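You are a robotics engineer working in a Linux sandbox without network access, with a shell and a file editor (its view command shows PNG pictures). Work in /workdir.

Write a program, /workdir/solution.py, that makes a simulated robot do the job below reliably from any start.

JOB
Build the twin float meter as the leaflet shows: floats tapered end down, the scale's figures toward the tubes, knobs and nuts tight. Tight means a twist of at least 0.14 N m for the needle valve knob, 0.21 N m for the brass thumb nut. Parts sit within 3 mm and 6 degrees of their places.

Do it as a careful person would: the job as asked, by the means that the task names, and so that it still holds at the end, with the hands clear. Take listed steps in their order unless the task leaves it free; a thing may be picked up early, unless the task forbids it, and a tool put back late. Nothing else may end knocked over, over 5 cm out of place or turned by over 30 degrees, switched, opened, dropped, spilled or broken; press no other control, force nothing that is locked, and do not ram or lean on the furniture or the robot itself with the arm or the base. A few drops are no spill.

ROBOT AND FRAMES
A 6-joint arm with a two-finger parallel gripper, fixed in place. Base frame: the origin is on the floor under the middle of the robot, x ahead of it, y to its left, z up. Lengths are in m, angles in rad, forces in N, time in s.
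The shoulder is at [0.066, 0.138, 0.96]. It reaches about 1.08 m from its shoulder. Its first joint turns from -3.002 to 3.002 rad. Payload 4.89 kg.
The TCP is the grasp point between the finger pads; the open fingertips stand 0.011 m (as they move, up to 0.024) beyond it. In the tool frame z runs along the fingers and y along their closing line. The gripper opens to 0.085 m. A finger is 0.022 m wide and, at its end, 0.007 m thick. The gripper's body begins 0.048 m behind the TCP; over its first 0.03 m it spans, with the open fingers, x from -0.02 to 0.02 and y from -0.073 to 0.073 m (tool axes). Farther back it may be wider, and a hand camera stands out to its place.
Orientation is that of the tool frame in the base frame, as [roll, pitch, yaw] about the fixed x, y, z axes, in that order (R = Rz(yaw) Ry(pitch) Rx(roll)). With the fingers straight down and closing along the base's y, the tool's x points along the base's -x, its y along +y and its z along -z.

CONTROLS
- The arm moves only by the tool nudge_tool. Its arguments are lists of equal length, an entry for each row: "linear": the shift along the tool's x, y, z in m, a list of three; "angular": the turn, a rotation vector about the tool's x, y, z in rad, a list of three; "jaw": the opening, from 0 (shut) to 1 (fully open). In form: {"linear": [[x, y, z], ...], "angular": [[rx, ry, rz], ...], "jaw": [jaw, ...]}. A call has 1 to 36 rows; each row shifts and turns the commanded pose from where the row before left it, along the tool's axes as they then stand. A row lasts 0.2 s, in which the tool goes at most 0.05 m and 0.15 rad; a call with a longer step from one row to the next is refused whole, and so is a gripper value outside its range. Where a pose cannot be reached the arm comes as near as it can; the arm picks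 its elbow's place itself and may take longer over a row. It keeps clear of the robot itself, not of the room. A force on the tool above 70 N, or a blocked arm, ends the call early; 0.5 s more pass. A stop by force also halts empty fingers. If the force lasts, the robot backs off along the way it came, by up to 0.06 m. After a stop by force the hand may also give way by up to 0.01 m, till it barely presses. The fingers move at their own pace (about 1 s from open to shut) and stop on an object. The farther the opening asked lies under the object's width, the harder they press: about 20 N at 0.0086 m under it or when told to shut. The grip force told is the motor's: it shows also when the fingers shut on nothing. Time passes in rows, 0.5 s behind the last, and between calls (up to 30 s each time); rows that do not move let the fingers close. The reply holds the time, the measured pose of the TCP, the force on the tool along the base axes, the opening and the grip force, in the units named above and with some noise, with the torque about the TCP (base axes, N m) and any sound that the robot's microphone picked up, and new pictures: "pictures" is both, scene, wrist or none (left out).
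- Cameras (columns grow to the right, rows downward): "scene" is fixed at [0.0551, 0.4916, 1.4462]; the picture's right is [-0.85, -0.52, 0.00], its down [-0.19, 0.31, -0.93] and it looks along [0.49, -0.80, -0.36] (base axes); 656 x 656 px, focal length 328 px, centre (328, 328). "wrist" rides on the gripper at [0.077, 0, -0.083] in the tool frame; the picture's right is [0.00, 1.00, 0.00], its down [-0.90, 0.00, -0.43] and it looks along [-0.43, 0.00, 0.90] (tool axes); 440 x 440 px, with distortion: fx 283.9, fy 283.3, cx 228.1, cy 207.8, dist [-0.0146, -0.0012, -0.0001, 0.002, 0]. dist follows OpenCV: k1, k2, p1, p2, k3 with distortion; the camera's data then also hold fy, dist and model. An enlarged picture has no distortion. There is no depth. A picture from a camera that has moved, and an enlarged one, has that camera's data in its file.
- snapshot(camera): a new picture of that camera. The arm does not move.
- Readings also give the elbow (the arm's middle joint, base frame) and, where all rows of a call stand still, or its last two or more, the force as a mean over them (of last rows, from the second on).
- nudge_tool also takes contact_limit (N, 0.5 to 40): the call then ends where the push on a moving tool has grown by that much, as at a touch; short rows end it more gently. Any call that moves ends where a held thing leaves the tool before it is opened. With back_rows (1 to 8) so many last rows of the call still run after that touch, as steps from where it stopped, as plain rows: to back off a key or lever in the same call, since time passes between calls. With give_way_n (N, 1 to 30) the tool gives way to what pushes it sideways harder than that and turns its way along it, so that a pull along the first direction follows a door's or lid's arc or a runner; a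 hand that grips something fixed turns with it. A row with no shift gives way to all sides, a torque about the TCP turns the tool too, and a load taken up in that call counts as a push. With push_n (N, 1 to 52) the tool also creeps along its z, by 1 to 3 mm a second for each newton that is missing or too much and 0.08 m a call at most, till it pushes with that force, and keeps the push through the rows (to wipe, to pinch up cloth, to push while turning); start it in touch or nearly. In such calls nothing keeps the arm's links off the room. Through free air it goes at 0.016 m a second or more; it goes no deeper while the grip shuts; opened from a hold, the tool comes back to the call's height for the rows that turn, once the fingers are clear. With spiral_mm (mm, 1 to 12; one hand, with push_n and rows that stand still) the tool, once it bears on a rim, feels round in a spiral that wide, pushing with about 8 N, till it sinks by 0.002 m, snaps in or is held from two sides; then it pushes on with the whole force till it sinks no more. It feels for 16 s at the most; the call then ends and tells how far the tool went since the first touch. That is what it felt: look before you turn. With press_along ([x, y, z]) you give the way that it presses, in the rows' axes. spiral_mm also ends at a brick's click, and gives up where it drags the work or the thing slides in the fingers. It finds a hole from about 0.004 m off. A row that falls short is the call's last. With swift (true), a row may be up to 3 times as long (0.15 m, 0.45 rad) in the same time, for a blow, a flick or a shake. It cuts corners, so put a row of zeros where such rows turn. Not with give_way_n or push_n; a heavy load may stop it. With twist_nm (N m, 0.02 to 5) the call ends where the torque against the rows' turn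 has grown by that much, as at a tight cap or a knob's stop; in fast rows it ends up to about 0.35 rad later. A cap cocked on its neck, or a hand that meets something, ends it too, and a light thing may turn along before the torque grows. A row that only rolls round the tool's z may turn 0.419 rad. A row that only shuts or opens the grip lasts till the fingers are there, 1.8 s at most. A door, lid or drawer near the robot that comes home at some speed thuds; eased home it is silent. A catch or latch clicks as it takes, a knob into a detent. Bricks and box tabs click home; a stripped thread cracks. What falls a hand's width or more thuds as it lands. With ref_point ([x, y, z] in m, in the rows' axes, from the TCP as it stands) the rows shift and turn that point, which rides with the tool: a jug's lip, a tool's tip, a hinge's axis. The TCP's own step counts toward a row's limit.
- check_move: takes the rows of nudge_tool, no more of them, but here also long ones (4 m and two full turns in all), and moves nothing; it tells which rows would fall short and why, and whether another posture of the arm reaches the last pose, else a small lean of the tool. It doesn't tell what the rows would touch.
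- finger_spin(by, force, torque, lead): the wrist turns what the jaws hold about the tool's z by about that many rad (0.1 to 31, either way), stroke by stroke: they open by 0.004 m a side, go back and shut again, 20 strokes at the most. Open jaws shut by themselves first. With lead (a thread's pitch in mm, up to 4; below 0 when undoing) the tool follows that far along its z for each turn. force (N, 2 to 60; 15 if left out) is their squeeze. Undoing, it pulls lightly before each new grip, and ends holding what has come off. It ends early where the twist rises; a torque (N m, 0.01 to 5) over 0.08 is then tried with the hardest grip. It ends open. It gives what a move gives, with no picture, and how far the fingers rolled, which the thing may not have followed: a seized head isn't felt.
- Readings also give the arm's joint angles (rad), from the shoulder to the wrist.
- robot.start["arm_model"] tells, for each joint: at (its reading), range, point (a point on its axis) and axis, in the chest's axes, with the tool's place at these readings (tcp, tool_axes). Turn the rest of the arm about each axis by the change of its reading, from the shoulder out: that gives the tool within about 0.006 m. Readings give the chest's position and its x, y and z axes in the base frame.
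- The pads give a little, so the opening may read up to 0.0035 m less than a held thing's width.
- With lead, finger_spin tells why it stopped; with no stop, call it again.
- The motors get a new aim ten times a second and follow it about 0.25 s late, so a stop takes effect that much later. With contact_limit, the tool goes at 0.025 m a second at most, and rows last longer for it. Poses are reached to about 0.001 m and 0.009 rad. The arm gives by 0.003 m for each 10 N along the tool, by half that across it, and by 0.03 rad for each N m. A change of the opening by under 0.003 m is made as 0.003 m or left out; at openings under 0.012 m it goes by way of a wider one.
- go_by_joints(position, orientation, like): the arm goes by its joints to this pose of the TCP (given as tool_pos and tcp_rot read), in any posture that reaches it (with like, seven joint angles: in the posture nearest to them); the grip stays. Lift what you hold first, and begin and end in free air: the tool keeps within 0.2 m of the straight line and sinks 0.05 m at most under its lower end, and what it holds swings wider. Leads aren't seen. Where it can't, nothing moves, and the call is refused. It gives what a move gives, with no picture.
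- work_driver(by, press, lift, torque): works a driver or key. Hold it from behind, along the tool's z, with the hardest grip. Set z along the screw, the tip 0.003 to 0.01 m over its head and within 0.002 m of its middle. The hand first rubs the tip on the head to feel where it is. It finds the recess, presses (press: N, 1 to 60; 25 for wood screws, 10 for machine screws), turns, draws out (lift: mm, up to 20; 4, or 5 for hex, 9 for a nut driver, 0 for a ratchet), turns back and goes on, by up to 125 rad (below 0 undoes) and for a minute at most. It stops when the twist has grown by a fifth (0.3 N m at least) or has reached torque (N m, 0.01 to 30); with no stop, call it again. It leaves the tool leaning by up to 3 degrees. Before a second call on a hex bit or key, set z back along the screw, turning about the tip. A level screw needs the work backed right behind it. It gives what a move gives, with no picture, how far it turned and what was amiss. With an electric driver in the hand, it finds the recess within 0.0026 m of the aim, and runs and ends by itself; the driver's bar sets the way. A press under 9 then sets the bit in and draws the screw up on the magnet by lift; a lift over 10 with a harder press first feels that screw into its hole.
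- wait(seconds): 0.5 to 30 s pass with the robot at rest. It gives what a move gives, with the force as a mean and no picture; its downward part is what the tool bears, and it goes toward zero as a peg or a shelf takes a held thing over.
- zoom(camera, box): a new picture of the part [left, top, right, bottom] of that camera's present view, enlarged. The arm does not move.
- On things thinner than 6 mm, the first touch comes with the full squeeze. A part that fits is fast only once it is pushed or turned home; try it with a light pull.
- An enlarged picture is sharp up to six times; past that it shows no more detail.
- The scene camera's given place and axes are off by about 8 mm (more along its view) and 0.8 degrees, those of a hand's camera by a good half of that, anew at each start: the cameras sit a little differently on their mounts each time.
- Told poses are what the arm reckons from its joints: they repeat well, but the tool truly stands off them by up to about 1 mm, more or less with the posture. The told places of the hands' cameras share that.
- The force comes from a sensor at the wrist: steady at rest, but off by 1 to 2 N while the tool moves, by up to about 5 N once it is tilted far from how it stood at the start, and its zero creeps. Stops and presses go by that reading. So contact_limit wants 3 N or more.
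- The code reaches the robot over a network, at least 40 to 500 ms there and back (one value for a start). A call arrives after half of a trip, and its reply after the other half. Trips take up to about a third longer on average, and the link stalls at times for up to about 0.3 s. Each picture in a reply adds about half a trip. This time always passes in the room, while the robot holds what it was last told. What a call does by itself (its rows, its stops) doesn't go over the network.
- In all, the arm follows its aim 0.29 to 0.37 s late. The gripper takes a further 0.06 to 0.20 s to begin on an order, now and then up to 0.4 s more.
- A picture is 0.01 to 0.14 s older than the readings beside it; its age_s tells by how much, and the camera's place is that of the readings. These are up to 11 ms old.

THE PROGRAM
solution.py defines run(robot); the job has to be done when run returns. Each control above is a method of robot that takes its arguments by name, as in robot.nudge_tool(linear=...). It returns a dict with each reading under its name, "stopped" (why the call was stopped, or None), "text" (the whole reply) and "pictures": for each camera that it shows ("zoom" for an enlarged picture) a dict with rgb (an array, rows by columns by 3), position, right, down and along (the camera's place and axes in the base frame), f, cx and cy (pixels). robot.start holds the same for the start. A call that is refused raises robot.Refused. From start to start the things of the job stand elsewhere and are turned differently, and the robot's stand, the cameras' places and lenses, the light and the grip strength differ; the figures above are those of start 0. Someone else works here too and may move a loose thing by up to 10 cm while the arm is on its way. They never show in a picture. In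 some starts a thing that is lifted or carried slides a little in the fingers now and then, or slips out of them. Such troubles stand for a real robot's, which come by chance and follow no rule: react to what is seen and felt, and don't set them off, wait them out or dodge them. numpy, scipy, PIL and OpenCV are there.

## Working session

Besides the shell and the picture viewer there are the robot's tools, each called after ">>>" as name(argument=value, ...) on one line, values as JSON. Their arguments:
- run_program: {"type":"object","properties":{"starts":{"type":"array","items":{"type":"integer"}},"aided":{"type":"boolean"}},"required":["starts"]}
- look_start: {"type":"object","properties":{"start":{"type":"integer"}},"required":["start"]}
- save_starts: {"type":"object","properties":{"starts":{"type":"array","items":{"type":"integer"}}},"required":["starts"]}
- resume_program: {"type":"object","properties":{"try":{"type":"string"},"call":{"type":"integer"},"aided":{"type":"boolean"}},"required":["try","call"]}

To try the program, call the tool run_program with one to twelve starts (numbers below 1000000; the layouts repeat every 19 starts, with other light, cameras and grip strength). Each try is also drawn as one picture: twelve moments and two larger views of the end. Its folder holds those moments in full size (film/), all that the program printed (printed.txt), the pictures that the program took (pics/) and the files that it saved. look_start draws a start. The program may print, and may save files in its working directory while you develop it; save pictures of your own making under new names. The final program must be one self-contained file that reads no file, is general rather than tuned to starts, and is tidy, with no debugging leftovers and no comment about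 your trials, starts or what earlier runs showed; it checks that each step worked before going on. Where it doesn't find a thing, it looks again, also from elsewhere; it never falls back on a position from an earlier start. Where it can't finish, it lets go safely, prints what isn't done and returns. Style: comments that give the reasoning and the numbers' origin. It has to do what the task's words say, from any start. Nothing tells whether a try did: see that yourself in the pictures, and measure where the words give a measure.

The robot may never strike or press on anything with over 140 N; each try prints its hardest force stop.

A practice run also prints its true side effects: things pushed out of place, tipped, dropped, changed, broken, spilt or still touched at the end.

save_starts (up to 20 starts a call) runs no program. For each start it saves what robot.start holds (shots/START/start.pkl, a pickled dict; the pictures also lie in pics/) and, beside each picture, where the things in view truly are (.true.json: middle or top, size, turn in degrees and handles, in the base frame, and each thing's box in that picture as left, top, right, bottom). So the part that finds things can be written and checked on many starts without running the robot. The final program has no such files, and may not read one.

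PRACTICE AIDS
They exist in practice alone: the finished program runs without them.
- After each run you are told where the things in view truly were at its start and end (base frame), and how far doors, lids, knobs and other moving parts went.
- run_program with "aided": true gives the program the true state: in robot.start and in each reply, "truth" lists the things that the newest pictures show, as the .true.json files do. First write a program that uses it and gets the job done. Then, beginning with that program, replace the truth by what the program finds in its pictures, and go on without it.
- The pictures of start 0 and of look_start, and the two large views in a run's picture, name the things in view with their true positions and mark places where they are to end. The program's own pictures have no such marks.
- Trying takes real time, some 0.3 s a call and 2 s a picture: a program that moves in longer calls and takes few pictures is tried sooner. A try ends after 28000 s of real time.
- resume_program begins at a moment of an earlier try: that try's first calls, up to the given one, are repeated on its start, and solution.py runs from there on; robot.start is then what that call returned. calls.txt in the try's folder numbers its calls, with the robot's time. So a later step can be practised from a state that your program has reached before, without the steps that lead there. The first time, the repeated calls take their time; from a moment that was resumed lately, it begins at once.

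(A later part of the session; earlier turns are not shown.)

>>> run_program(starts=[204,216,226,206,210,221], aided=true)

```text
start 204: the program ran to its end; ended at 1801 s after 879 calls; force stops 0; side effects: none; picture: runs/026_start204/film.png
truly, at the start (base frame, m): wide tube bush middle [0.812, -0.118, 0.753], turned -102.0 degrees; wide sight tube middle [0.805, -0.2, 0.794], turned -12.0 degrees; wide float middle [0.864, -0.1, 0.755], turned -45.0 degrees; wide float stop middle [0.863, -0.267, 0.754], turned 156.0 degrees; narrow tube bush middle [0.991, -0.115, 0.753], turned -107.0 degrees; narrow sight tube middle [0.875, -0.207, 0.794], turned -132.0 degrees; narrow float middle [0.751, -0.155, 0.755], turned -13.0 degrees; narrow float stop middle [0.714, -0.012, 0.75], turned 70.0 degrees; scale plate middle [0.527, -0.578, 0.796], turned -140.0 degrees; splash guard middle [0.491, -0.536, 0.796], turned -140.0 degrees; head block middle [0.47, -0.454, 0.752], turned -141.0 degrees; needle valve knob middle [0.489, -0.323, 0.755], turned -31.0 degrees; brass thumb nut middle [0.404, -0.394, 0.752], turned 137.0 degrees; needle valve knob middle [0.396, -0.552, 0.759], turned 141.0 degrees; brass thumb nut middle [0.468, -0.63, 0.751], turned -147.0 degrees; frame parts tray middle [0.46, -0.499, 0.75], turned -140.0 degrees
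truly, at the end (base frame, m): wide tube bush middle [0.812, -0.118, 0.753], turned -102.0 degrees; wide sight tube middle [0.805, -0.2, 0.794], turned -12.0 degrees; wide float middle [0.864, -0.1, 0.755], turned -45.0 degrees; wide float stop middle [0.863, -0.267, 0.754], turned 156.0 degrees; narrow tube bush middle [0.991, -0.115, 0.753], turned -107.0 degrees; narrow sight tube middle [0.875, -0.207, 0.794], turned -132.0 degrees; narrow float middle [0.751, -0.155, 0.755], turned -13.0 degrees; narrow float stop middle [0.714, -0.012, 0.75], turned 70.0 degrees; scale plate middle [0.731, -0.41, 0.751], turned -135.0 degrees; splash guard middle [0.496, -0.177, 0.742], turned 36.0 degrees; head block middle [0.466, -0.455, 0.752], turned -141.0 degrees; needle valve knob middle [0.489, -0.323, 0.755], turned -31.0 degrees; brass thumb nut middle [0.401, -0.395, 0.752], turned 137.0 degrees; needle valve knob middle [0.392, -0.553, 0.759], turned 140.0 degrees; brass thumb nut middle [0.463, -0.631, 0.751], turned -148.0 degrees; float meter base middle [0.668, -0.336, 0.832], turned -135.0 degrees
scale plate: dropped on purpose
scale plate: the arm was stopped on its way: stopped in row 14: the held thing left the tool; the commanded pose is now the measured one
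scale plate: dropped on purpose
scale plate: dropped on purpose
splash guard: dropped on purpose
splash guard: dropped on purpose
splash guard: it doesn't go into its place
^^^^^^^^^^^^^^^^^^^^^^^^^^
  File "solution.py", line 878, in send
    self.note(self.robot.nudge_tool(linear=shifts.tolist(), angular=spins.tolist(),
              ~~~~~~~~~~~~~~~~~~~~~^^^^^^^^^^^^^^^^^^^^^^^^^^^^^^^^^^^^^^^^^^^^^^^^
                                    jaw=np.clip(openings / FULL_GAP, 0, 1).tolist(), **options))
                                    ^^^^^^^^^^^^^^^^^^^^^^^^^^^^^^^^^^^^^^^^^^^^^^^^^^^^^^^^^^^
  File "solution.py", line 2821, in call
    if s.clock>CAP[0]: raise RuntimeError('time cap')
                       ^^^^^^^^^^^^^^^^^^^^^^^^^^^^^^
RuntimeError: time cap

start 216: the program ran to its end; ended at 1602 s after 591 calls; force stops 0; side effects: none; picture: runs/026_start216/film.png
truly, at the start (base frame, m): wide tube bush middle [0.754, -0.254, 0.753], turned 112.0 degrees; wide sight tube middle [0.632, -0.134, 0.794], turned -171.0 degrees; wide float middle [0.741, -0.188, 0.755], turned -160.0 degrees; wide float stop middle [0.527, -0.246, 0.75], turned -62.0 degrees; narrow tube bush middle [0.768, -0.133, 0.753], turned 71.0 degrees; narrow sight tube middle [0.736, -0.309, 0.794], turned -135.0 degrees; narrow float middle [0.744, -0.065, 0.751], turned 133.0 degrees; narrow float stop middle [0.688, -0.227, 0.754], turned 37.0 degrees; scale plate middle [0.421, -0.657, 0.796], turned -136.0 degrees; splash guard middle [0.383, -0.617, 0.796], turned -136.0 degrees; head block middle [0.281, -0.597, 0.752], turned -63.0 degrees; needle valve knob middle [0.41, -0.446, 0.749], turned 61.0 degrees; brass thumb nut middle [0.28, -0.454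, 0.75], turned 142.0 degrees; needle valve knob middle [0.458, -0.529, 0.759], turned 51.0 degrees; brass thumb nut middle [0.483, -0.616, 0.752], turned 73.0 degrees; tube parts tray middle [0.705, -0.221, 0.748], turned -135.0 degrees
truly, at the end (base frame, m): wide tube bush middle [0.754, -0.254, 0.753], turned 112.0 degrees; wide sight tube middle [0.632, -0.134, 0.794], turned -171.0 degrees; wide float middle [0.741, -0.188, 0.755], turned -160.0 degrees; wide float stop middle [0.527, -0.246, 0.75], turned -62.0 degrees; narrow tube bush middle [0.768, -0.133, 0.753], turned 71.0 degrees; narrow sight tube middle [0.736, -0.309, 0.794], turned -135.0 degrees; narrow float stop middle [0.688, -0.227, 0.754], turned 37.0 degrees; scale plate middle [0.582, -0.429, 0.832], turned -123.0 degrees; splash guard middle [0.549, -0.429, 0.816], turned 45.0 degrees; head block middle [0.279, -0.598, 0.752], turned -64.0 degrees; needle valve knob middle [0.41, -0.446, 0.749], turned 61.0 degrees; brass thumb nut middle [0.28, -0.456, 0.75], turned 142.0 degrees; needle valve knob middle [0.457, -0.531, 0.759], turned 50.0 degrees; brass thumb nut middle [0.481, -0.618, 0.752], turned 72.0 degrees; tube parts tray middle [0.705, -0.221, 0.748], turned -135.0 degrees; float meter base middle [0.562, -0.442, 0.832], turned -135.0 degrees
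scale plate: dropped on purpose
scale plate: dropped on purpose
scale plate: dropped on purpose
scale plate: there is no room to take it
scale plate: there is no room to take it
scale plate: there is no room to take it
scale plate: there is no room to take it
scale plate: there is no room to take it
scale plate: there is no room to take it
scale plate: there is no room to take it
scale plate: there is no room to take it
scale plate: there is no room to take it
splash guard: dropped on purpose
The meter is built.

start 226: the program ran to its end; ended at 1633 s after 722 calls; force stops 0; side effects: none; picture: runs/026_start226/film.png
truly, at the start (base frame, m): wide tube bush middle [0.83, 0.013, 0.753], turned -43.0 degrees; wide sight tube middle [0.861, -0.124, 0.794], turned 56.0 degrees; wide float middle [0.607, -0.044, 0.751], turned 6.0 degrees; wide float stop middle [0.931, -0.044, 0.751], turned 40.0 degrees; narrow tube bush middle [0.831, -0.227, 0.749], turned -62.0 degrees; narrow sight tube middle [0.807, -0.168, 0.794], turned -135.0 degrees; narrow float middle [0.817, -0.117, 0.755], turned -147.0 degrees; scale plate middle [0.498, -0.548, 0.796], turned -138.0 degrees; splash guard middle [0.461, -0.506, 0.796], turned -138.0 degrees; head block middle [0.422, -0.435, 0.752], turned -132.0 degrees; needle valve knob middle [0.313, -0.337, 0.755], turned 154.0 degrees; brass thumb nut middle [0.368, -0.562, 0.751], turned -111.0 degrees; needle valve knob middle [0.412, -0.258, 0.755], turned -9.0 degrees; brass thumb nut middle [0.216, -0.445, 0.748], turned -126.0 degrees
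truly, at the end (base frame, m): wide tube bush middle [0.83, 0.013, 0.753], turned -43.0 degrees; wide sight tube middle [0.861, -0.124, 0.794], turned 56.0 degrees; wide float middle [0.607, -0.044, 0.751], turned 6.0 degrees; wide float stop middle [0.931, -0.044, 0.751], turned 40.0 degrees; narrow tube bush middle [0.831, -0.227, 0.749], turned -62.0 degrees; narrow sight tube middle [0.807, -0.168, 0.794], turned -135.0 degrees; narrow float middle [0.817, -0.117, 0.755], turned -147.0 degrees; narrow float stop middle [0.768, -0.217, 0.754], turned -16.0 degrees; scale plate middle [0.658, -0.326, 0.816], turned -135.0 degrees; splash guard middle [0.639, -0.306, 0.823], turned -135.0 degrees; head block middle [0.419, -0.435, 0.752], turned -132.0 degrees; needle valve knob middle [0.313, -0.337, 0.755], turned 154.0 degrees; brass thumb nut middle [0.365, -0.562, 0.751], turned -111.0 degrees; needle valve knob middle [0.412, -0.258, 0.755], turned -9.0 degrees; brass thumb nut middle [0.216, -0.445, 0.748], turned -126.0 degrees; float meter base middle [0.633, -0.301, 0.832], turned -135.0 degrees
scale plate: dropped on purpose
scale plate: dropped on purpose
scale plate: it doesn't go into its place
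scale plate: dropped on purpose
splash guard: it isn't where it was seen
splash guard: dropped on purpose
The meter is built.

start 206: the program ran to its end; ended at 1644 s after 681 calls; force stops 0; side effects: none; picture: runs/026_start206/film.png
truly, at the start (base frame, m): wide tube bush middle [0.638, -0.103, 0.753], turned -120.0 degrees; wide sight tube middle [0.571, -0.145, 0.794], turned -88.0 degrees; wide float middle [0.741, 0.012, 0.751], turned 3.0 degrees; wide float stop middle [0.677, -0.244, 0.754], turned -41.0 degrees; narrow tube bush middle [0.672, -0.165, 0.753], turned 105.0 degrees; narrow sight tube middle [0.74, -0.254, 0.794], turned -134.0 degrees; narrow float middle [0.837, -0.159, 0.755], turned -10.0 degrees; narrow float stop middle [0.684, -0.3, 0.754], turned 96.0 degrees; scale plate middle [0.407, -0.637, 0.796], turned -138.0 degrees; splash guard middle [0.37, -0.595, 0.796], turned -138.0 degrees; head block middle [0.281, -0.557, 0.752], turned 26.0 degrees; needle valve knob middle [0.392, -0.492, 0.759], turned -68.0 degrees; needle valve knob middle [0.278, -0.373, 0.755], turned 174.0 degrees; brass thumb nut middle [0.255, -0.484, 0.751], turned 19.0 degrees; float meter base middle [0.562, -0.371, 0.832], turned -135.0 degrees; tube parts tray middle [0.708, -0.167, 0.748], turned -134.0 degrees
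truly, at the end (base frame, m): wide tube bush middle [0.638, -0.103, 0.753], turned -120.0 degrees; wide sight tube middle [0.571, -0.145, 0.794], turned -88.0 degrees; wide float middle [0.741, 0.012, 0.751], turned 3.0 degrees; wide float stop middle [0.677, -0.244, 0.754], turned -41.0 degrees; narrow tube bush middle [0.672, -0.165, 0.753], turned 105.0 degrees; narrow sight tube middle [0.74, -0.254, 0.794], turned -134.0 degrees; narrow float middle [0.837, -0.159, 0.755], turned -10.0 degrees; narrow float stop middle [0.684, -0.3, 0.754], turned 96.0 degrees; scale plate middle [0.586, -0.396, 0.816], turned -135.0 degrees; splash guard middle [0.551, -0.36, 0.816], turned -135.0 degrees; head block middle [0.279, -0.557, 0.752], turned 26.0 degrees; needle valve knob middle [0.397, -0.486, 0.753], turned -44.0 degrees; brass thumb nut middle [0.296, -0.659, 0.751], turned 152.0 degrees; needle valve knob middle [0.278, -0.373, 0.755], turned 174.0 degrees; brass thumb nut middle [0.253, -0.484, 0.751], turned 19.0 degrees; tube parts tray middle [0.708, -0.167, 0.748], turned -134.0 degrees
scale plate: dropped on purpose
scale plate: dropped on purpose
scale plate: dropped on purpose
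scale plate: dropped on purpose
scale plate: it isn't where it was seen
splash guard: dropped on purpose
splash guard: dropped on purpose
The meter is built.

start 210: the program ran to its end; ended at 1694 s after 786 calls; force stops 0; side effects: none; picture: runs/026_start210/film.png
truly, at the start (base frame, m): wide tube bush middle [0.787, -0.047, 0.753], turned -60.0 degrees; wide sight tube middle [0.68, -0.129, 0.794], turned 157.0 degrees; wide float middle [0.721, -0.148, 0.755], turned -23.0 degrees; wide float stop middle [0.917, -0.095, 0.75], turned -142.0 degrees; narrow tube bush middle [0.628, -0.022, 0.749], turned 92.0 degrees; narrow sight tube middle [0.77, -0.215, 0.794], turned -133.0 degrees; narrow float middle [0.757, 0.065, 0.751], turned -93.0 degrees; narrow float stop middle [0.719, -0.252, 0.754], turned -57.0 degrees; scale plate middle [0.458, -0.565, 0.796], turned -137.0 degrees; splash guard middle [0.419, -0.524, 0.796], turned -137.0 degrees; head block middle [0.404, -0.422, 0.752], turned -47.0 degrees; needle valve knob middle [0.443, -0.359, 0.755], turned 78.0 degrees; brass thumb nut middle [0.393, -0.3, 0.75], turned 123.0 degrees; needle valve knob middle [0.289, -0.585, 0.755], turned 146.0 degrees; brass thumb nut middle [0.319, -0.4, 0.751], turned 135.0 degrees
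truly, at the end (base frame, m): wide tube bush middle [0.787, -0.047, 0.753], turned -60.0 degrees; wide sight tube middle [0.68, -0.129, 0.794], turned 157.0 degrees; wide float middle [0.721, -0.148, 0.755], turned -23.0 degrees; wide float stop middle [0.917, -0.095, 0.75], turned -142.0 degrees; narrow tube bush middle [0.628, -0.022, 0.749], turned 92.0 degrees; narrow sight tube middle [0.77, -0.215, 0.794], turned -133.0 degrees; narrow float stop middle [0.719, -0.252, 0.754], turned -57.0 degrees; scale plate middle [0.621, -0.36, 0.816], turned -135.0 degrees; splash guard middle [0.584, -0.324, 0.816], turned -135.0 degrees; head block middle [0.403, -0.423, 0.752], turned -47.0 degrees; needle valve knob middle [0.443, -0.359, 0.755], turned 78.0 degrees; brass thumb nut middle [0.393, -0.301, 0.75], turned 123.0 degrees; needle valve knob middle [0.289, -0.585, 0.755], turned 146.0 degrees; brass thumb nut middle [0.318, -0.4, 0.751], turned 135.0 degrees; float meter base middle [0.597, -0.336, 0.832], turned -135.0 degrees; tube parts tray middle [0.736, -0.128, 0.748], turned -133.0 degrees
scale plate: dropped on purpose
scale plate: dropped on purpose
scale plate: the arm was stopped on its way: stopped in row 3: the held thing left the tool; the commanded pose is now the measured one
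scale plate: the arm was stopped on its way: stopped in row 2: the held thing left the tool; the commanded pose is now the measured one
scale plate: dropped on purpose
scale plate: the arm was stopped on its way: stopped in row 3: the held thing left the tool; the commanded pose is now the measured one
scale plate: it slipped out of the fingers
scale plate: dropped on purpose
splash guard: dropped on purpose
The meter is built.

start 221: the program ran to its end; ended at 1146 s after 481 calls; force stops 1, the hardest at 78 N; side effects: none; picture: runs/026_start221/film.png
truly, at the start (base frame, m): wide tube bush middle [0.987, -0.146, 0.753], turned 128.0 degrees; wide sight tube middle [0.95, -0.196, 0.794], turned 105.0 degrees; wide float middle [0.837, -0.178, 0.755], turned 65.0 degrees; wide float stop middle [0.8, -0.063, 0.75], turned -39.0 degrees; narrow tube bush middle [0.884, -0.24, 0.753], turned 53.0 degrees; narrow sight tube middle [0.938, -0.26, 0.794], turned -133.0 degrees; narrow float middle [0.879, -0.158, 0.755], turned -95.0 degrees; narrow float stop middle [0.927, -0.319, 0.754], turned -94.0 degrees; scale plate middle [0.625, -0.623, 0.796], turned -128.0 degrees; splash guard middle [0.581, -0.589, 0.796], turned -128.0 degrees; head block middle [0.491, -0.574, 0.752], turned -37.0 degrees; needle valve knob middle [0.433, -0.658, 0.753], turned -43.0 degrees; brass thumb nut middle [0.545, -0.42, 0.752], turned 129.0 degrees; needle valve knob middle [0.378, -0.549, 0.755], turned -153.0 degrees; brass thumb nut middle [0.491, -0.396, 0.75], turned -169.0 degrees; float meter base middle [0.739, -0.407, 0.832], turned -135.0 degrees
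truly, at the end (base frame, m): wide tube bush middle [0.987, -0.146, 0.753], turned 128.0 degrees; wide sight tube middle [0.95, -0.196, 0.794], turned 105.0 degrees; wide float middle [0.837, -0.178, 0.755], turned 65.0 degrees; wide float stop middle [0.8, -0.063, 0.75], turned -39.0 degrees; narrow tube bush middle [0.884, -0.24, 0.753], turned 53.0 degrees; narrow sight tube middle [0.938, -0.26, 0.794], turned -133.0 degrees; narrow float middle [0.879, -0.158, 0.755], turned -95.0 degrees; narrow float stop middle [0.927, -0.319, 0.754], turned -94.0 degrees; scale plate middle [0.642, -0.543, 0.791], turned -112.0 degrees; splash guard middle [0.582, -0.592, 0.796], turned -128.0 degrees; head block middle [0.494, -0.578, 0.752], turned -37.0 degrees; needle valve knob middle [0.433, -0.658, 0.753], turned -43.0 degrees; brass thumb nut middle [0.549, -0.424, 0.752], turned 129.0 degrees; needle valve knob middle [0.378, -0.549, 0.755], turned -153.0 degrees; brass thumb nut middle [0.494, -0.398, 0.748], turned -171.0 degrees; float meter base middle [0.739, -0.407, 0.832], turned -135.0 degrees
scale plate: dropped on purpose
scale plate: the arm was stopped on its way: stopped in row 5: the force on the tool passed its limit at 78 N (the readings are from after the stop); the commanded pose is now the measured one
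splash guard: the fingers met something on the way down
splash guard: the fingers met something on the way down
splash guard: the fingers met something on the way down
splash guard: the fingers met something on the way down
splash guard: the fingers met something on the way down
splash guard: the fingers met something on the way down
splash guard: the fingers met something on the way down
splash guard: the fingers met something on the way down
splash guard: the fingers met something on the way down
splash guard: the fingers met something on the way down
splash guard: the fingers met something on the way down
splash guard: the fingers met something on the way down
The meter is built.
```

```bash
cd /workdir; for s in 204 216 226 206 210 221; do echo "#### $s"; grep -E "=====|DROP|TROUBLE|FOUND|FAILED|FITTED|plan|slot above|shove|Traceback|no slot|look round" runs/026_start$s/log.txt | cut -c1-200; done
```

```text
#### 204
   237  102 ===== scale plate 0
   237  102 plan seat 0.52 grip [-0.0, -4.6, 93.2] 10 slant 10
   259  110 DROP scale plate from [21.0, -161.0, 30.0]
   262  112 TROUBLE dropped on purpose []
   282  122 FOUND ([19.0, -213.0, 2.0], 90) true [([19.0, -214.0, 2.0], 90, 0)]
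   282  122 plan 4 2.98 grip [-0.0, -12.0, 86.0] 90 slant 0
   310  131 TROUBLE the arm was stopped on its way: stopped in row 14: the held thing left the tool; the commanded pose is now the measured one []
   323  138 FOUND ([18.0, -162.0, 2.0], 90) true [([17.0, -163.0, 2.0], 90, 87)]
   323  138 plan 3 8.07 grip [0.0, 15.7, 87.0] 60 slant 30
   379  161 slot above 0.4
   395  169 look round [np.float32(0.55), 0, 0, np.float32(-0.6)] [-0. -1. -0.]
   395  169 plan 0 1.16 grip [0.0, 3.9, 89.3] 10 slant 10
   460  198 slot above -0.7
   476  205 FOUND ([273.0, 70.0, 56.0], 0) true [([272.0, 70.0, 56.0], 0, -5)]
   476  205 plan seat 0.52 grip [-0.0, -4.6, 93.2] 10 slant 10
   550  243 slot above -0.2
   553  246 FITTED [([-1.0, 33.0, 76.0], 0, 0)]
   553  246 ===== scale plate 1
   599  263 slot above 0.1
   610  270 FOUND ([273.0, 73.0, 56.0], 2) true [([272.0, 73.0, 56.0], 2, -5)]
   610  270 plan seat 0.55 grip [-0.0, -4.6, 93.2] 10 slant 12
   626  277 DROP scale plate from [272.0, 70.0, 125.0]
   630  279 TROUBLE dropped on purpose []
   641  285 FOUND ([273.0, 71.0, 56.0], 0) true [([272.0, 71.0, 56.0], 0, -5)]
   641  285 plan seat 0.52 grip [-0.0, -4.6, 93.2] 10 slant 10
   690  303 slot above -0.2
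   693  306 FITTED [([-1.0, 33.0, 76.0], 0, 0)]
   693  306 ===== scale plate 2
   738  323 slot above -0.2
   749  330 FOUND ([273.0, 73.0, 56.0], 3) true [([272.0, 73.0, 56.0], 3, -5)]
   749  330 plan seat 0.56 grip [-0.0, -4.6, 93.2] 10 slant 13
   779  340 DROP scale plate from [4.0, -5.0, 197.0]
   782  342 TROUBLE dropped on purpose []
   987  472 FOUND None true [([2.0, -4.0, 92.0], 0, 0)]
   987  472 FAILED scale plate the scale plate wasn't found
   987  472 ===== splash guard 0
   987  472 plan seat 0.52 grip [0.0, 4.6, 93.2] 10 slant 10
  1029  483 DROP splash guard from [1.0, -18.0, 176.0]
  1033  485 TROUBLE dropped on purpose []
  1047  494 FITTED [([-1.0, -20.0, 76.0], 3, 0)]
  1047  494 ===== splash guard 1
  1153  559 slot above -0.1
  1164  566 FOUND ([270.0, 16.0, 56.0], 0) true [([268.0, 15.0, 56.0], 0, -5)]
  1164  566 plan seat 0.52 grip [0.0, 4.6, 93.2] 10 slant 10
  1190  576 DROP splash guard from [21.0, -161.0, 62.0]
  1194  578 TROUBLE dropped on purpose []
  1223  590 FOUND ([20.0, -215.0, 2.0], 90) true [([20.0, -215.0, 2.0], 90, 0)]
  1223  590 plan 4 3.01 grip [-0.0, -12.0, 94.0] 90 slant 0
  1272  611 FOUND ([21.0, -160.0, 2.0], 90) true [([19.0, -161.0, 2.0], 90, -90)]
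  1272  611 plan 0 8.03 grip [0.0, 15.7, 87.0] 60 slant 30
  1322  632 slot above 14.2
  1344  642 slot above 14.6
  1382  665 slot above 14.6
  1410  679 slot above 14.1
  1432  690 slot above 14.0
  1433  691 TROUBLE it doesn't go into its place []
  1457  702 slot above 0.0
  1470  709 FOUND ([276.0, 71.0, 56.0], 1) true [([274.0, 71.0, 56.0], 0, 175)]
  1470  709 plan seat 0.53 grip [0.0, 4.6, 93.2] 10 slant 11
  1541  747 slot above -0.1
  1544  750 FITTED [([-1.0, -19.0, 76.0], 0, 180)]
  1544  750 ===== splash guard 2
  1619  794 slot above 15.0
  1642  805 slot above 14.3
  1664  816 slot above 14.7
  1688  828 slot above 14.5
  1710  839 slot above 13.8
  1712  840 TROUBLE it doesn't go into its place
  1734  851 slot above 14.1
  1759  863 slot above 14.4
  1784  875 FOUND ([9.0, -234.0, 2.0], 90) true [([8.0, -235.0, 2.0], 90, 171)]
  1784  875 plan 0 8.41 grip [0.0, 15.7, 87.0] 60 slant 30
  1801  879 Traceback (most recent call last):
    self.fit_part(step);say('FITTED',truth_of(p.name,w.base.pose))
#### 216
   264  104 ===== scale plate 0
   264  104 plan seat 0.53 grip [-0.0, -4.6, 93.2] 10 slant 10
   284  111 DROP scale plate from [224.0, 29.0, 125.0]
   288  113 TROUBLE dropped on purpose []
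   300  119 FOUND ([224.0, 29.0, 56.0], 0) true [([224.0, 29.0, 56.0], 0, -2)]
   300  119 plan seat 0.53 grip [-0.0, -4.6, 93.2] 10 slant 10
   353  137 slot above 0.1
   357  140 FITTED [([0.0, 34.0, 76.0], 0, 0)]
   357  140 ===== scale plate 1
   407  157 slot above 0.1
   419  164 FOUND ([255.0, 53.0, 56.0], 0) true [([255.0, 53.0, 56.0], 0, -1)]
   419  164 plan seat 0.53 grip [-0.0, -4.6, 93.2] 10 slant 10
   450  174 DROP scale plate from [1.0, -161.0, 200.0]
   454  176 TROUBLE dropped on purpose []
   466  182 FOUND ([0.0, -160.0, 52.0], 0) true [([1.0, -160.0, 52.0], 0, 0)]
   466  182 plan seat 0.52 grip [-0.0, -4.6, 93.2] 10 slant 10
   510  199 slot above 0.2
   514  202 FITTED [([0.0, 34.0, 76.0], 0, 0)]
   514  202 ===== scale plate 2
   581  231 slot above -0.1
   593  238 FOUND ([254.0, 53.0, 56.0], 0) true [([254.0, 53.0, 56.0], 0, -1)]
   593  238 plan seat 0.53 grip [-0.0, -4.6, 93.2] 10 slant 10
   626  248 DROP scale plate from [-0.0, -5.0, 199.0]
   630  250 TROUBLE dropped on purpose []
   671  268 FOUND ([-23.0, 5.0, 92.0], 4) true [([-23.0, 6.0, 92.0], 4, 12)]
   671  268 TROUBLE there is no room to take it []
   796  317 FOUND ([-23.0, 5.0, 92.0], 4) true [([-23.0, 6.0, 92.0], 4, 12)]
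   796  317 TROUBLE there is no room to take it []
   848  328 FOUND ([-23.0, 5.0, 92.0], 4) true [([-23.0, 6.0, 92.0], 4, 12)]
   848  328 TROUBLE there is no room to take it []
   901  339 FOUND ([-23.0, 5.0, 93.0], 4) true [([-23.0, 6.0, 92.0], 4, 12)]
   901  339 TROUBLE there is no room to take it []
   954  350 FOUND ([-23.0, 5.0, 93.0], 4) true [([-23.0, 6.0, 92.0], 4, 12)]
   954  350 TROUBLE there is no room to take it []
  1006  361 FOUND ([-23.0, 6.0, 92.0], 4) true [([-23.0, 6.0, 92.0], 4, 12)]
  1006  361 TROUBLE there is no room to take it []
  1059  372 FOUND ([-23.0, 5.0, 93.0], 4) true [([-23.0, 6.0, 92.0], 4, 12)]
  1059  372 TROUBLE there is no room to take it []
  1111  383 FOUND ([-23.0, 5.0, 92.0], 4) true [([-23.0, 6.0, 92.0], 4, 12)]
  1111  383 TROUBLE there is no room to take it []
  1164  394 FOUND ([-23.0, 5.0, 92.0], 4) true [([-23.0, 6.0, 92.0], 4, 12)]
  1164  394 TROUBLE there is no room to take it []
  1375  513 FOUND None true [([-23.0, 6.0, 92.0], 4, 12)]
  1375  513 FAILED scale plate the scale plate wasn't found
  1375  513 ===== splash guard 0
  1375  513 plan seat 0.53 grip [0.0, 4.6, 93.2] 10 slant 10
  1419  521 DROP splash guard from [-0.0, -160.0, 50.0]
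  1423  523 TROUBLE dropped on purpose []
  1455  535 FOUND ([-11.0, -213.0, 2.0], 90) true [([-11.0, -212.0, 2.0], 90, 0)]
  1455  535 plan 0 8.64 grip [-0.0, -14.9, 84.1] 70 slant 20
  1516  558 slot above -0.4
  1533  565 FOUND ([255.0, 53.0, 56.0], 0) true [([255.0, 54.0, 56.0], 0, 179)]
  1533  565 plan seat 0.53 grip [0.0, 4.6, 93.2] 10 slant 10
  1581  583 slot above 0.1
  1585  586 FITTED [([0.0, -18.0, 76.0], 0, 180)]
#### 226
   320  116 ===== scale plate 0
   320  116 plan seat 0.52 grip [-0.0, -4.6, 93.2] 10 slant 10
   350  126 DROP scale plate from [20.0, -160.0, 95.0]
   354  128 TROUBLE dropped on purpose []
   380  138 FOUND ([19.0, -127.0, 2.0], 90) true [([19.0, -128.0, 2.0], 90, -1)]
   380  138 plan 2 9.55 grip [0.0, 14.9, 64.1] 70 slant 20
   475  186 slot above 1.1
   488  192 plan 0 0.52 grip [0.0, 4.6, 93.2] 10 slant 10
   538  209 slot above 0.7
   550  216 FOUND ([272.0, 79.0, 56.0], 0) true [([272.0, 77.0, 56.0], 0, -3)]
   550  216 plan seat 0.52 grip [-0.0, -4.6, 93.2] 10 slant 10
   603  234 slot above 0.0
   607  237 FITTED [([-0.0, 34.0, 76.0], 0, 0)]
   607  237 ===== scale plate 1
   654  254 slot above -0.1
   673  263 FOUND ([270.0, 76.0, 56.0], 5) true [([271.0, 75.0, 56.0], 4, -3)]
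   673  263 plan seat 0.48 grip [-0.0, -4.6, 93.2] 10 slant 6
   690  270 DROP scale plate from [271.0, 79.0, 125.0]
   694  272 TROUBLE dropped on purpose []
   720  284 look round [0, np.float32(-0.6), 0, 0] [0.  0.8 0.6]
   727  286 look round [0, np.float32(-0.9), 0, 0] [0.  0.8 0.6]
   727  286 FOUND ([271.0, 49.0, 63.0], 35) true [([271.0, 48.0, 63.0], 35, -3)]
   727  286 plan 3 4.12 grip [0.0, 7.0, 65.9] 60 slant 26
   872  354 slot above 0.6
   890  362 look round [np.float32(0.7), 0, 0, np.float32(-0.6)] [-0. -1. -0.]
   890  362 plan 0 1.14 grip [0.0, 3.9, 89.3] 10 slant 10
   948  382 slot above 12.6
   973  394 slot above 12.8
   996  406 slot above 12.7
  1021  418 slot above 10.8
  1023  419 TROUBLE it doesn't go into its place []
  1046  430 slot above 10.3
  1070  441 slot above 10.4
  1131  475 slot above -1.4
  1149  482 FOUND ([272.0, 79.0, 56.0], 1) true [([272.0, 77.0, 56.0], 0, -3)]
  1149  482 plan seat 0.51 grip [-0.0, -4.6, 93.2] 10 slant 9
  1199  500 slot above -0.0
  1203  503 FITTED [([-0.0, 34.0, 76.0], 0, 0)]
  1203  503 ===== scale plate 2
  1263  528 slot above -0.0
  1275  535 FOUND ([271.0, 77.0, 56.0], 0) true [([271.0, 76.0, 56.0], 0, -3)]
  1275  535 plan seat 0.52 grip [-0.0, -4.6, 93.2] 10 slant 10
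  1293  542 DROP scale plate from [271.0, 77.0, 125.0]
  1297  544 TROUBLE dropped on purpose []
  1308  550 FOUND ([272.0, 80.0, 56.0], 3) true [([272.0, 80.0, 56.0], 4, -3)]
  1308  550 plan seat 0.56 grip [-0.0, -4.6, 93.2] 10 slant 13
  1358  568 slot above 0.0
  1374  577 FITTED [([1.0, 32.0, 76.0], 2, 0)]
  1374  577 ===== splash guard 0
  1374  577 plan seat 0.53 grip [0.0, 4.6, 93.2] 10 slant 11
  1380  579 TROUBLE it isn't where it was seen []
  1398  586 FOUND ([269.0, 19.0, 56.0], 4) true [([268.0, 18.0, 56.0], 4, -3)]
  1398  586 plan seat 0.7 grip [0.0, 3.9, 89.3] 10 slant 14
  1429  597 DROP splash guard from [-0.0, -18.0, 175.0]
  1433  599 TROUBLE dropped on purpose []
  1620  717 FOUND None true [([-1.0, 8.0, 83.0], 31, 0)]
  1620  717 FAILED splash guard the splash guard wasn't found
#### 206
   241  102 ===== scale plate 0
   241  102 plan seat 0.52 grip [-0.0, -4.6, 93.2] 10 slant 10
   259  109 DROP scale plate from [248.0, 18.0, 124.0]
   263  111 TROUBLE dropped on purpose []
   287  121 FOUND ([230.0, -53.0, 28.0], 101) true [([231.0, -53.0, 28.0], 101, 0)]
   287  121 plan 3 5.03 grip [0.0, 8.9, 79.8] 60 slant 42
   378  157 slot above 0.3
   397  165 look round [np.float32(0.7), 0, 0, np.float32(-0.6)] [ 0. -1.  0.]
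   397  165 plan 0 1.13 grip [0.0, 3.9, 89.3] 10 slant 10
   452  182 slot above -0.1
   468  189 FOUND ([300.0, 77.0, 56.0], 0) true [([300.0, 77.0, 56.0], 0, -4)]
   468  189 plan seat 0.52 grip [-0.0, -4.6, 93.2] 10 slant 10
   519  207 slot above -0.1
   523  210 FITTED [([1.0, 35.0, 76.0], 0, 0)]
   523  210 ===== scale plate 1
   570  227 slot above 0.2
   582  234 FOUND ([298.0, 77.0, 56.0], 0) true [([299.0, 77.0, 56.0], 0, -3)]
   582  234 plan seat 0.52 grip [-0.0, -4.6, 93.2] 10 slant 10
   602  241 DROP scale plate from [174.0, -71.0, 125.0]
   606  243 TROUBLE dropped on purpose []
   629  253 FOUND ([190.0, -73.0, 61.0], 7) true [([189.0, -72.0, 61.0], 7, -1)]
   629  253 plan seat 0.55 grip [-0.0, -4.6, 93.2] 10 slant 12
   677  274 slot above 0.0
   681  277 FITTED [([1.0, 35.0, 76.0], 0, 0)]
   681  277 ===== scale plate 2
   728  294 slot above 0.1
   739  301 FOUND ([300.0, 77.0, 56.0], 0) true [([300.0, 77.0, 56.0], 0, -3)]
   739  301 plan seat 0.52 grip [-0.0, -4.6, 93.2] 10 slant 10
   762  309 DROP scale plate from [100.0, -161.0, 126.0]
   766  311 TROUBLE dropped on purpose []
   788  321 FOUND ([102.0, -110.0, 9.0], 81) true [([103.0, -110.0, 10.0], 82, 6)]
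   788  321 plan 2 4.11 grip [0.0, 9.9, 77.9] 70 slant 11
   870  346 slot above 0.6
   882  352 plan 0 0.53 grip [0.0, 4.6, 93.2] 10 slant 10
   936  373 slot above -0.1
   948  380 FOUND ([298.0, 77.0, 56.0], 0) true [([299.0, 77.0, 56.0], 0, -3)]
   948  380 plan seat 0.52 grip [-0.0, -4.6, 93.2] 10 slant 10
  1003  402 slot above -0.1
  1006  405 FITTED [([1.0, 35.0, 76.0], 0, 0)]
  1006  405 ===== scale plate 3
  1053  422 slot above 0.1
  1065  429 FOUND ([298.0, 77.0, 56.0], 0) true [([299.0, 77.0, 56.0], 0, -3)]
  1065  429 plan seat 0.52 grip [-0.0, -4.6, 93.2] 10 slant 10
  1088  437 DROP scale plate from [100.0, -160.0, 25.0]
  1091  439 TROUBLE dropped on purpose []
  1113  449 FOUND ([103.0, -117.0, 9.0], 82) true [([103.0, -117.0, 9.0], 82, 17)]
  1113  449 plan 2 3.65 grip [0.0, 8.4, 88.8] 70 slant 12
  1137  453 TROUBLE it isn't where it was seen []
  1160  463 FOUND ([30.0, -154.0, 2.0], 90) true [([30.0, -155.0, 2.0], 90, 14)]
  1160  463 plan 2 8.07 grip [0.0, 14.9, 84.1] 70 slant 20
  1235  493 slot above 0.7
  1247  499 plan 0 0.63 grip [0.0, 3.9, 89.3] 10 slant 10
  1296  516 slot above 0.3
  1307  523 FOUND ([299.0, 77.0, 56.0], 0) true [([300.0, 77.0, 56.0], 0, -3)]
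  1307  523 plan seat 0.52 grip [-0.0, -4.6, 93.2] 10 slant 10
  1362  545 slot above 0.5
  1366  548 FITTED [([1.0, 35.0, 76.0], 0, 0)]
  1366  548 ===== splash guard 0
  1366  548 plan seat 0.53 grip [0.0, 4.6, 93.2] 10 slant 10
  1382  555 DROP splash guard from [100.0, -161.0, 50.0]
  1386  557 TROUBLE dropped on purpose []
  1407  565 FOUND ([92.0, -162.0, 51.0], 0) true [([92.0, -162.0, 52.0], 0, 0)]
  1407  565 plan seat 0.52 grip [0.0, 4.6, 93.2] 10 slant 10
  1454  586 slot above -0.5
  1458  589 FITTED [([1.0, -18.0, 76.0], 0, 0)]
  1458  589 ===== splash guard 1
  1500  606 slot above 0.1
  1512  613 FOUND ([295.0, 20.0, 56.0], 0) true [([296.0, 21.0, 56.0], 0, -3)]
  1512  613 plan seat 0.53 grip [0.0, 4.6, 93.2] 10 slant 10
  1529  620 DROP splash guard from [184.0, -83.0, 50.0]
  1533  622 TROUBLE dropped on purpose []
  1544  628 FOUND ([201.0, -84.0, 58.0], 6) true [([201.0, -85.0, 60.0], 6, -3)]
  1544  628 plan seat 0.55 grip [0.0, 4.6, 93.2] 10 slant 12
  1624  673 slot above -1.6
  1628  676 FITTED [([0.0, -15.0, 76.0], 2, 0)]
#### 210
   240  106 ===== scale plate 0
   240  106 plan seat 0.52 grip [-0.0, -4.6, 93.2] 10 slant 10
   260  113 DROP scale plate from [29.0, -136.0, 125.0]
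   263  115 TROUBLE dropped on purpose []
   274  121 FOUND ([28.0, -137.0, 53.0], 0) true [([27.0, -137.0, 52.0], 0, -1)]
   274  121 plan seat 0.52 grip [-0.0, -4.6, 93.2] 10 slant 10
   327  147 slot above 0.7
   330  150 FITTED [([-0.0, 34.0, 76.0], 0, 0)]
   330  150 ===== scale plate 1
   376  170 slot above 0.3
   387  177 FOUND ([262.0, 62.0, 56.0], 0) true [([261.0, 61.0, 56.0], 0, -2)]
   387  177 plan seat 0.52 grip [-0.0, -4.6, 93.2] 10 slant 10
   414  187 DROP scale plate from [0.0, -161.0, 165.0]
   417  189 TROUBLE dropped on purpose []
   435  199 FOUND ([-0.0, -212.0, 2.0], 90) true [([-1.0, -213.0, 2.0], 90, 0)]
   435  199 plan 4 2.99 grip [-0.0, -12.0, 94.0] 90 slant 0
   473  218 FOUND ([-0.0, -160.0, 2.0], 90) true [([-0.0, -161.0, 2.0], 90, 90)]
   473  218 plan 3 8.04 grip [0.0, 15.7, 87.0] 60 slant 30
   535  247 slot above -0.2
   552  255 look round [np.float32(0.7), 0, 0, np.float32(-0.6)] [ 0. -1. -0.]
   552  255 plan 0 1.14 grip [0.0, 3.9, 89.3] 10 slant 10
   601  272 slot above -1.8
   616  279 FOUND ([263.0, 60.0, 56.0], 0) true [([263.0, 60.0, 56.0], 0, -2)]
   616  279 plan seat 0.52 grip [-0.0, -4.6, 93.2] 10 slant 10
   640  287 TROUBLE the arm was stopped on its way: stopped in row 3: the held thing left the tool; the commanded pose is now the measured one []
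   659  297 FOUND ([33.0, -174.0, 2.0], 90) true [([32.0, -174.0, 2.0], 90, -3)]
   659  297 plan 2 8.05 grip [0.0, 14.9, 84.1] 70 slant 20
   714  322 slot above 0.4
   726  328 plan 0 0.53 grip [0.0, 4.6, 93.2] 10 slant 10
   746  336 TROUBLE the arm was stopped on its way: stopped in row 2: the held thing left the tool; the commanded pose is now the measured one ['heard: thud']
   757  342 FOUND ([3.0, -161.0, 52.0], 0) true [([3.0, -161.0, 52.0], 0, -1)]
   757  342 plan seat 0.52 grip [-0.0, -4.6, 93.2] 10 slant 10
   802  363 slot above 0.2
   805  366 FITTED [([-0.0, 33.0, 76.0], 0, 0)]
   805  366 ===== scale plate 2
   859  391 slot above 0.2
   870  398 FOUND ([263.0, 60.0, 56.0], 0) true [([263.0, 60.0, 56.0], 0, -1)]
   870  398 plan seat 0.52 grip [-0.0, -4.6, 93.2] 10 slant 10
   886  405 DROP scale plate from [235.0, 35.0, 125.0]
   889  407 TROUBLE dropped on purpose []
   909  417 FOUND ([235.0, 78.0, 19.0], 106) true [([235.0, 77.0, 19.0], 106, 9)]
   909  417 plan 4 3.03 grip [0.0, 11.6, 75.1] 100 slant 7
   961  437 FOUND ([-1.0, -160.0, 2.0], 90) true [([-1.0, -160.0, 2.0], 90, 90)]
   961  437 plan 2 8.04 grip [0.0, 15.7, 87.0] 60 slant 30
  1012  457 slot above 0.4
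  1023  463 plan 0 0.52 grip [0.0, 4.6, 93.2] 10 slant 10
  1067  480 slot above -0.4
  1078  487 FOUND ([262.0, 61.0, 56.0], 0) true [([262.0, 61.0, 56.0], 0, -2)]
  1078  487 plan seat 0.52 grip [-0.0, -4.6, 93.2] 10 slant 10
  1124  505 slot above -0.1
  1127  508 FITTED [([-1.0, 34.0, 76.0], 0, 0)]
  1127  508 ===== scale plate 3
  1190  541 slot above -0.0
  1200  548 FOUND ([262.0, 61.0, 56.0], 0) true [([261.0, 61.0, 56.0], 0, -2)]
  1200  548 plan seat 0.52 grip [-0.0, -4.6, 93.2] 10 slant 10
  1222  556 TROUBLE the arm was stopped on its way: stopped in row 3: the held thing left the tool; the commanded pose is now the measured one []
  1240  566 FOUND ([0.0, -212.0, 2.0], 90) true [([0.0, -212.0, 2.0], 90, 0)]
  1240  566 plan 4 2.99 grip [-0.0, -12.0, 94.0] 90 slant 0
  1259  574 TROUBLE it slipped out of the fingers []
  1280  585 FOUND ([2.0, -213.0, 2.0], 90) true [([2.0, -214.0, 2.0], 90, 0)]
  1280  585 plan 4 3.36 grip [-0.0, -12.0, 70.0] 90 slant 0
  1299  594 DROP scale plate from [1.0, -161.0, 41.0]
  1303  596 TROUBLE dropped on purpose []
  1324  607 FOUND ([1.0, -210.0, 2.0], 90) true [([1.0, -210.0, 2.0], 90, 1)]
  1324  607 plan 4 2.99 grip [-0.0, -12.0, 94.0] 90 slant 0
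  1362  626 FOUND ([0.0, -160.0, 2.0], 90) true [([0.0, -160.0, 2.0], 90, 90)]
  1362  626 plan 3 8.04 grip [0.0, 15.7, 87.0] 60 slant 30
  1422  654 slot above -0.0
  1439  662 look round [np.float32(0.7), 0, 0, np.float32(-0.6)] [-0. -1. -0.]
  1439  662 plan 0 1.14 grip [0.0, 3.9, 89.3] 10 slant 10
  1498  687 slot above -2.5
  1513  694 FOUND ([262.0, 59.0, 56.0], 4) true [([262.0, 58.0, 56.0], 4, -2)]
  1513  694 plan seat 0.48 grip [-0.0, -4.6, 93.2] 10 slant 6
  1561  712 slot above 0.2
  1564  715 FITTED [([1.0, 34.0, 76.0], 0, 0)]
  1564  715 ===== splash guard 0
  1564  715 plan seat 0.53 grip [0.0, 4.6, 93.2] 10 slant 10
  1586  727 DROP splash guard from [-1.0, -161.0, 62.0]
  1589  729 TROUBLE dropped on purpose []
  1620  741 FOUND ([35.0, -161.0, 51.0], 0) true [([34.0, -162.0, 52.0], 0, 0)]
  1620  741 plan seat 0.51 grip [0.0, 4.6, 93.2] 10 slant 10
  1682  778 slot above -0.4
  1685  781 FITTED [([0.0, -18.0, 76.0], 0, 0)]
#### 221
   229  102 ===== scale plate 0
   229  102 plan seat 0.52 grip [-0.0, -4.6, 93.2] 10 slant 10
   248  109 DROP scale plate from [171.0, 27.0, 126.0]
   251  111 TROUBLE dropped on purpose []
   425  185 look round [0, np.float32(-0.9), 0, np.float32(-0.3)] [-0.  -1.   0.1]
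   431  187 look round [0, np.float32(-0.3), np.float32(-0.3), np.float32(-0.9)] [-0.  -1.   0.1]
   431  187 FOUND ([175.0, 25.0, 53.0], 101) true [([171.0, 18.0, 56.0], 10, 5)]
   472  190 TROUBLE the arm was stopped on its way: stopped in row 5: the force on the tool passed its limit at 78 N (the readings are from after the stop); the commanded pose is now the measured one 
   771  348 FOUND None true [([172.0, 17.0, 56.0], 10, 6)]
   771  348 FAILED scale plate the scale plate wasn't found
   771  348 ===== splash guard 0
   771  348 plan seat 0.53 grip [0.0, 4.6, 93.2] 10 slant 11
   784  353 TROUBLE the fingers met something on the way down []
   792  358 FOUND ([241.0, 15.0, 56.0], 4) true [([240.0, 15.0, 56.0], 4, 7)]
   792  358 plan seat 1.06 grip [0.0, 3.9, 89.3] 10 slant 6
   807  363 TROUBLE the fingers met something on the way down []
   818  368 FOUND ([241.0, 15.0, 56.0], 4) true [([240.0, 15.0, 56.0], 4, 7)]
   818  368 plan seat 2.2 grip [0.0, 3.9, 89.3] 10 slant 14
   830  373 TROUBLE the fingers met something on the way down []
   838  378 FOUND ([241.0, 15.0, 56.0], 4) true [([241.0, 15.0, 56.0], 4, 7)]
   838  378 plan seat 2.56 grip [0.0, 3.9, 89.3] 10 slant 6
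   856  383 TROUBLE the fingers met something on the way down []
   867  388 FOUND ([241.0, 16.0, 56.0], 4) true [([241.0, 15.0, 56.0], 4, 7)]
   867  388 plan seat 2.64 grip [0.0, 0.0, 90.0] 40 slant 44
   882  394 TROUBLE the fingers met something on the way down []
   891  399 FOUND ([240.0, 18.0, 58.0], 6) true [([241.0, 17.0, 56.0], 4, 7)]
   891  399 plan 0 1.63 grip [0.0, 0.0, 90.0] 20 slant 26
   907  404 TROUBLE the fingers met something on the way down []
   922  410 FOUND ([240.0, 19.0, 56.0], 6) true [([241.0, 17.0, 56.0], 4, 7)]
   922  410 plan 0 1.44 grip [0.0, 0.0, 90.0] 30 slant 24
   943  416 TROUBLE the fingers met something on the way down []
   951  421 FOUND ([241.0, 18.0, 56.0], 5) true [([242.0, 18.0, 56.0], 4, 7)]
   951  421 plan 0 3.04 grip [0.0, 0.0, 90.0] 0 slant 5
   967  426 TROUBLE the fingers met something on the way down []
   975  431 FOUND ([241.0, 19.0, 56.0], 5) true [([242.0, 18.0, 56.0], 4, 7)]
   975  431 plan 0 3.1 grip [0.0, 0.0, 90.0] 20 slant 25
   996  437 TROUBLE the fingers met something on the way down []
  1019  445 FOUND ([240.0, 26.0, 56.0], 10) true [([242.0, 20.0, 56.0], 4, 7)]
  1019  445 plan 0 3.8 grip [0.0, 0.0, 90.0] 10 slant 20
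  1043  450 TROUBLE the fingers met something on the way down []
  1067  457 FOUND ([240.0, 24.0, 56.0], 8) true [([242.0, 20.0, 56.0], 4, 7)]
  1067  457 plan 0 2.89 grip [0.0, 0.0, 90.0] 30 slant 22
  1088  463 TROUBLE the fingers met something on the way down []
  1106  470 FOUND ([241.0, 24.0, 56.0], 8) true [([242.0, 20.0, 56.0], 4, 7)]
  1106  470 plan 0 3.86 grip [0.0, 0.0, 90.0] 20 slant 12
  1130  475 TROUBLE the fingers met something on the way down []
  1132  476 FAILED splash guard the fingers met something on the way down
```

```bash
cd /workdir; awk '$1>=1272 && $1<=1460' runs/026_start204/log.txt | cut -c1-170 | head -120
```

```text
  1272  611 inspect 3 ['splash guard q1.34 c0.93 s0.01 e0.42 n295 at [21.0, -160.0, 2.0] tilt 90', 'head block q0.00 c0.00 s0.00 e0.00 n1 at [21.0, -53.0, 63.0] tilt 61']
  1272  611 FOUND ([21.0, -160.0, 2.0], 90) true [([19.0, -161.0, 2.0], 90, -90)]
  1272  611 plan 0 8.03 grip [0.0, 15.7, 87.0] 60 slant 30
  1284  613 hover splash guard q1.17 c0.92 s0.06 e0.31 n98 at [22.0, -160.0, 2.0] tilt 90 [-0.9, -0.3, 0.0]
  1290  616 touch down False [-0.1, -0.7, -2.7] 1.8 [0.4 0.  2. ]
  1293  618 shut 79.9 20.0 [-0.5  0.5  4. ]
  1300  621 inhand 0.51 93 0.51 True [-0.8, 0.3, -0.1] [-0.1 -0.1  0.2] gap 79.9
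  1310  625   lower False 5.6 [ 2.4 -1.8  2.9] [ 0.25  0.34 -0.03] [0.0, 0.0, 0.0]
  1311  626   lower False 5.5 [ 2.4 -1.9  3.1] [0.28 0.32 0.  ] [0.0, 0.0, 0.0]
  1311  626 feel [0.0, 0.0, 0.0] above 5.5 off [-0.8, -0.2, 5.5]
  1316  629   lower True -0.3 [ 2.2 -1.3  1.9] [ 0.3   0.34 -0.05] [0.5, -0.9, -0.3]
  1316  629 feel [0.3, -0.3, 0.0] above -0.3 off [1.3, -1.1, -0.2]
  1319  630 slot end False [42.5, 0.4, 10.0] [ 2.7 -1.8  1.3]
  1321  631 righted True [ 1.7 -1.9  2.2] [ 0.32  0.27 -0.01] [1.8, 1.3, 14.3]
  1322  632   lower False 20.2 [ 2.6 -2.   2.3] [ 0.3   0.23 -0.05] [0.0, 0.0, 0.0]
  1322  632 slot above 14.2
  1327  635 inhand 0.53 93 0.53 True [0.2, 0.1, -0.2] [-0.1  0.   0.1] gap 79.9
  1337  639   lower True 0.2 [ 2.6 -2.1  1.4] [ 0.22  0.27 -0.04] [0.4, -0.4, 0.2]
  1337  639 feel [0.0, 0.0, 0.0] above 0.2 off [0.5, -0.5, 0.3]
  1340  640 slot end False [42.5, -0.0, 10.0] [ 2.3 -1.7  1.4]
  1342  641 righted True [ 2.3 -2.1  2. ] [ 0.3   0.27 -0.03] [2.1, 1.4, 14.8]
  1344  642   lower False 20.6 [ 2.6 -2.   2.8] [ 0.33  0.25 -0.05] [0.0, 0.0, 0.0]
  1344  642 slot above 14.6
  1348  645 inhand 0.59 93 0.59 True [0.0, 0.2, -0.0] [-0.  -0.1  0. ] gap 79.9
  1358  649   lower False 5.5 [ 2.2 -1.1  2.9] [ 0.25  0.36 -0.08] [0.0, 0.0, 0.0]
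  1359  650   lower False 5.3 [ 2.4 -1.3  3.2] [ 0.21  0.34 -0.06] [0.0, 0.0, 0.0]
  1359  650 feel [0.0, 0.0, 0.0] above 5.3 off [-0.3, 0.3, 5.3]
  1363  653   lower False 5.9 [ 2.6 -1.7  2.9] [ 0.23  0.34 -0.04] [0.0, 0.0, 0.0]
  1365  654   lower False 5.7 [ 2.7 -1.3  3. ] [ 0.22  0.33 -0.07] [0.0, 0.0, 0.0]
  1365  654 feel [0.3, -0.3, 0.0] above 5.7 off [-0.3, -0.3, 5.7]
  1369  657   lower False 5.6 [ 2.  -1.7  2.8] [0.23 0.29 0.  ] [0.0, 0.0, 0.0]
  1370  658   lower False 5.6 [ 2.  -2.2  3.6] [0.2  0.35 0.  ] [0.0, 0.0, 0.0]
  1370  658 feel [-0.3, 0.3, -0.0] above 5.6 off [-0.2, -0.2, 5.6]
  1374  661   lower False 5.1 [ 2.2 -1.3  1.4] [ 0.23  0.28 -0.04] [0.0, 0.0, 0.0]
  1376  662   lower True -0.2 [ 2.4 -2.   1.7] [ 0.28  0.28 -0.02] [0.1, -0.3, -0.2]
  1376  662 feel [0.6, -0.7, 0.0] above -0.2 off [1.3, -0.7, -0.1]
  1379  663 slot end False [41.8, 0.9, 9.8] [ 2.8 -1.7  1.4]
  1381  664 righted True [ 1.6 -1.5  2.2] [ 0.28  0.25 -0.02] [1.5, 1.7, 14.7]
  1382  665   lower False 20.6 [ 2.  -1.5  3. ] [ 0.33  0.25 -0.03] [0.0, 0.0, 0.0]
  1382  665 slot above 14.6
  1388  668 inhand 0.58 92 0.58 True [0.2, -0.3, -0.2] [-0.   0.  -0.1] gap 79.9
  1397  672   lower False 5.5 [ 2.6 -1.4  3. ] [ 0.23  0.37 -0.09] [0.0, 0.0, 0.0]
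  1398  673   lower False 5.4 [ 2.3 -1.5  3.5] [ 0.21  0.35 -0.05] [0.0, 0.0, 0.0]
  1398  673 feel [0.0, 0.0, 0.0] above 5.4 off [-0.3, 0.4, 5.4]
  1403  676   lower True 0.0 [ 2.2 -1.3  1.8] [ 0.28  0.33 -0.05] [0.0, -1.0, 0.0]
  1403  676 feel [0.3, -0.3, 0.0] above 0.0 off [0.1, -1.4, -0.0]
  1406  677 slot end False [42.5, 0.4, 10.0] [ 2.4 -1.3  1.4]
  1408  678 righted True [ 2.2 -1.5  2.7] [ 0.33  0.34 -0.07] [2.2, 1.4, 14.3]
  1410  679   lower False 20.1 [ 2.6 -1.5  2.9] [ 0.3   0.26 -0.08] [0.0, 0.0, 0.0]
  1410  679 slot above 14.1
  1414  682 inhand 0.54 93 0.54 True [0.1, 0.2, -0.1] [ 0.  0. -0.] gap 79.9
  1424  686   lower False 5.1 [ 2.5 -1.6  1.4] [ 0.26  0.32 -0.05] [0.0, 0.0, 0.0]
  1426  687   lower True 0.7 [ 2.4 -1.9  1.8] [ 0.24  0.29 -0.03] [0.4, -0.1, 0.7]
  1426  687 feel [0.0, 0.0, 0.0] above 0.7 off [0.3, -0.0, 0.7]
  1428  688 slot end False [42.5, -0.0, 10.0] [ 2.8 -1.9  1.4]
  1431  689 righted True [ 2.5 -1.9  1.8] [ 0.28  0.26 -0.05] [2.3, -0.4, 14.2]
  1432  690   lower False 20.0 [ 2.9 -1.9  2.7] [ 0.29  0.25 -0.07] [0.0, 0.0, 0.0]
  1432  690 slot above 14.0
  1433  691 TROUBLE it doesn't go into its place []
  1438  694 inhand 0.59 91 0.59 True [-0.5, 0.1, 0.4] [-0.  -0.4  0. ] gap 79.9
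  1448  698   lower True 0.2 [ 2.7 -1.4  1.8] [ 0.27  0.35 -0.08] [0.3, 0.8, 0.2]
  1448  698 feel [0.0, 0.0, 0.0] above 0.2 off [0.4, 0.7, 0.2]
  1451  699 slot end False [42.5, 0.0, 10.0] [ 2.5 -1.3  1.1]
  1453  700 righted True [ 2.9 -1.   5.1] [ 0.52  0.15 -0.02] [2.7, 1.0, 14.6]
  1456  701   lower False 6.2 [ 2.6 -1.8  2.7] [ 0.25  0.3  -0.03] [0.0, 0.0, 0.0]
  1457  702   lower False 6.0 [ 2.5 -1.6  2.9] [ 0.31  0.32 -0.02] [0.0, 0.0, 0.0]
  1457  702 slot above 0.0
```

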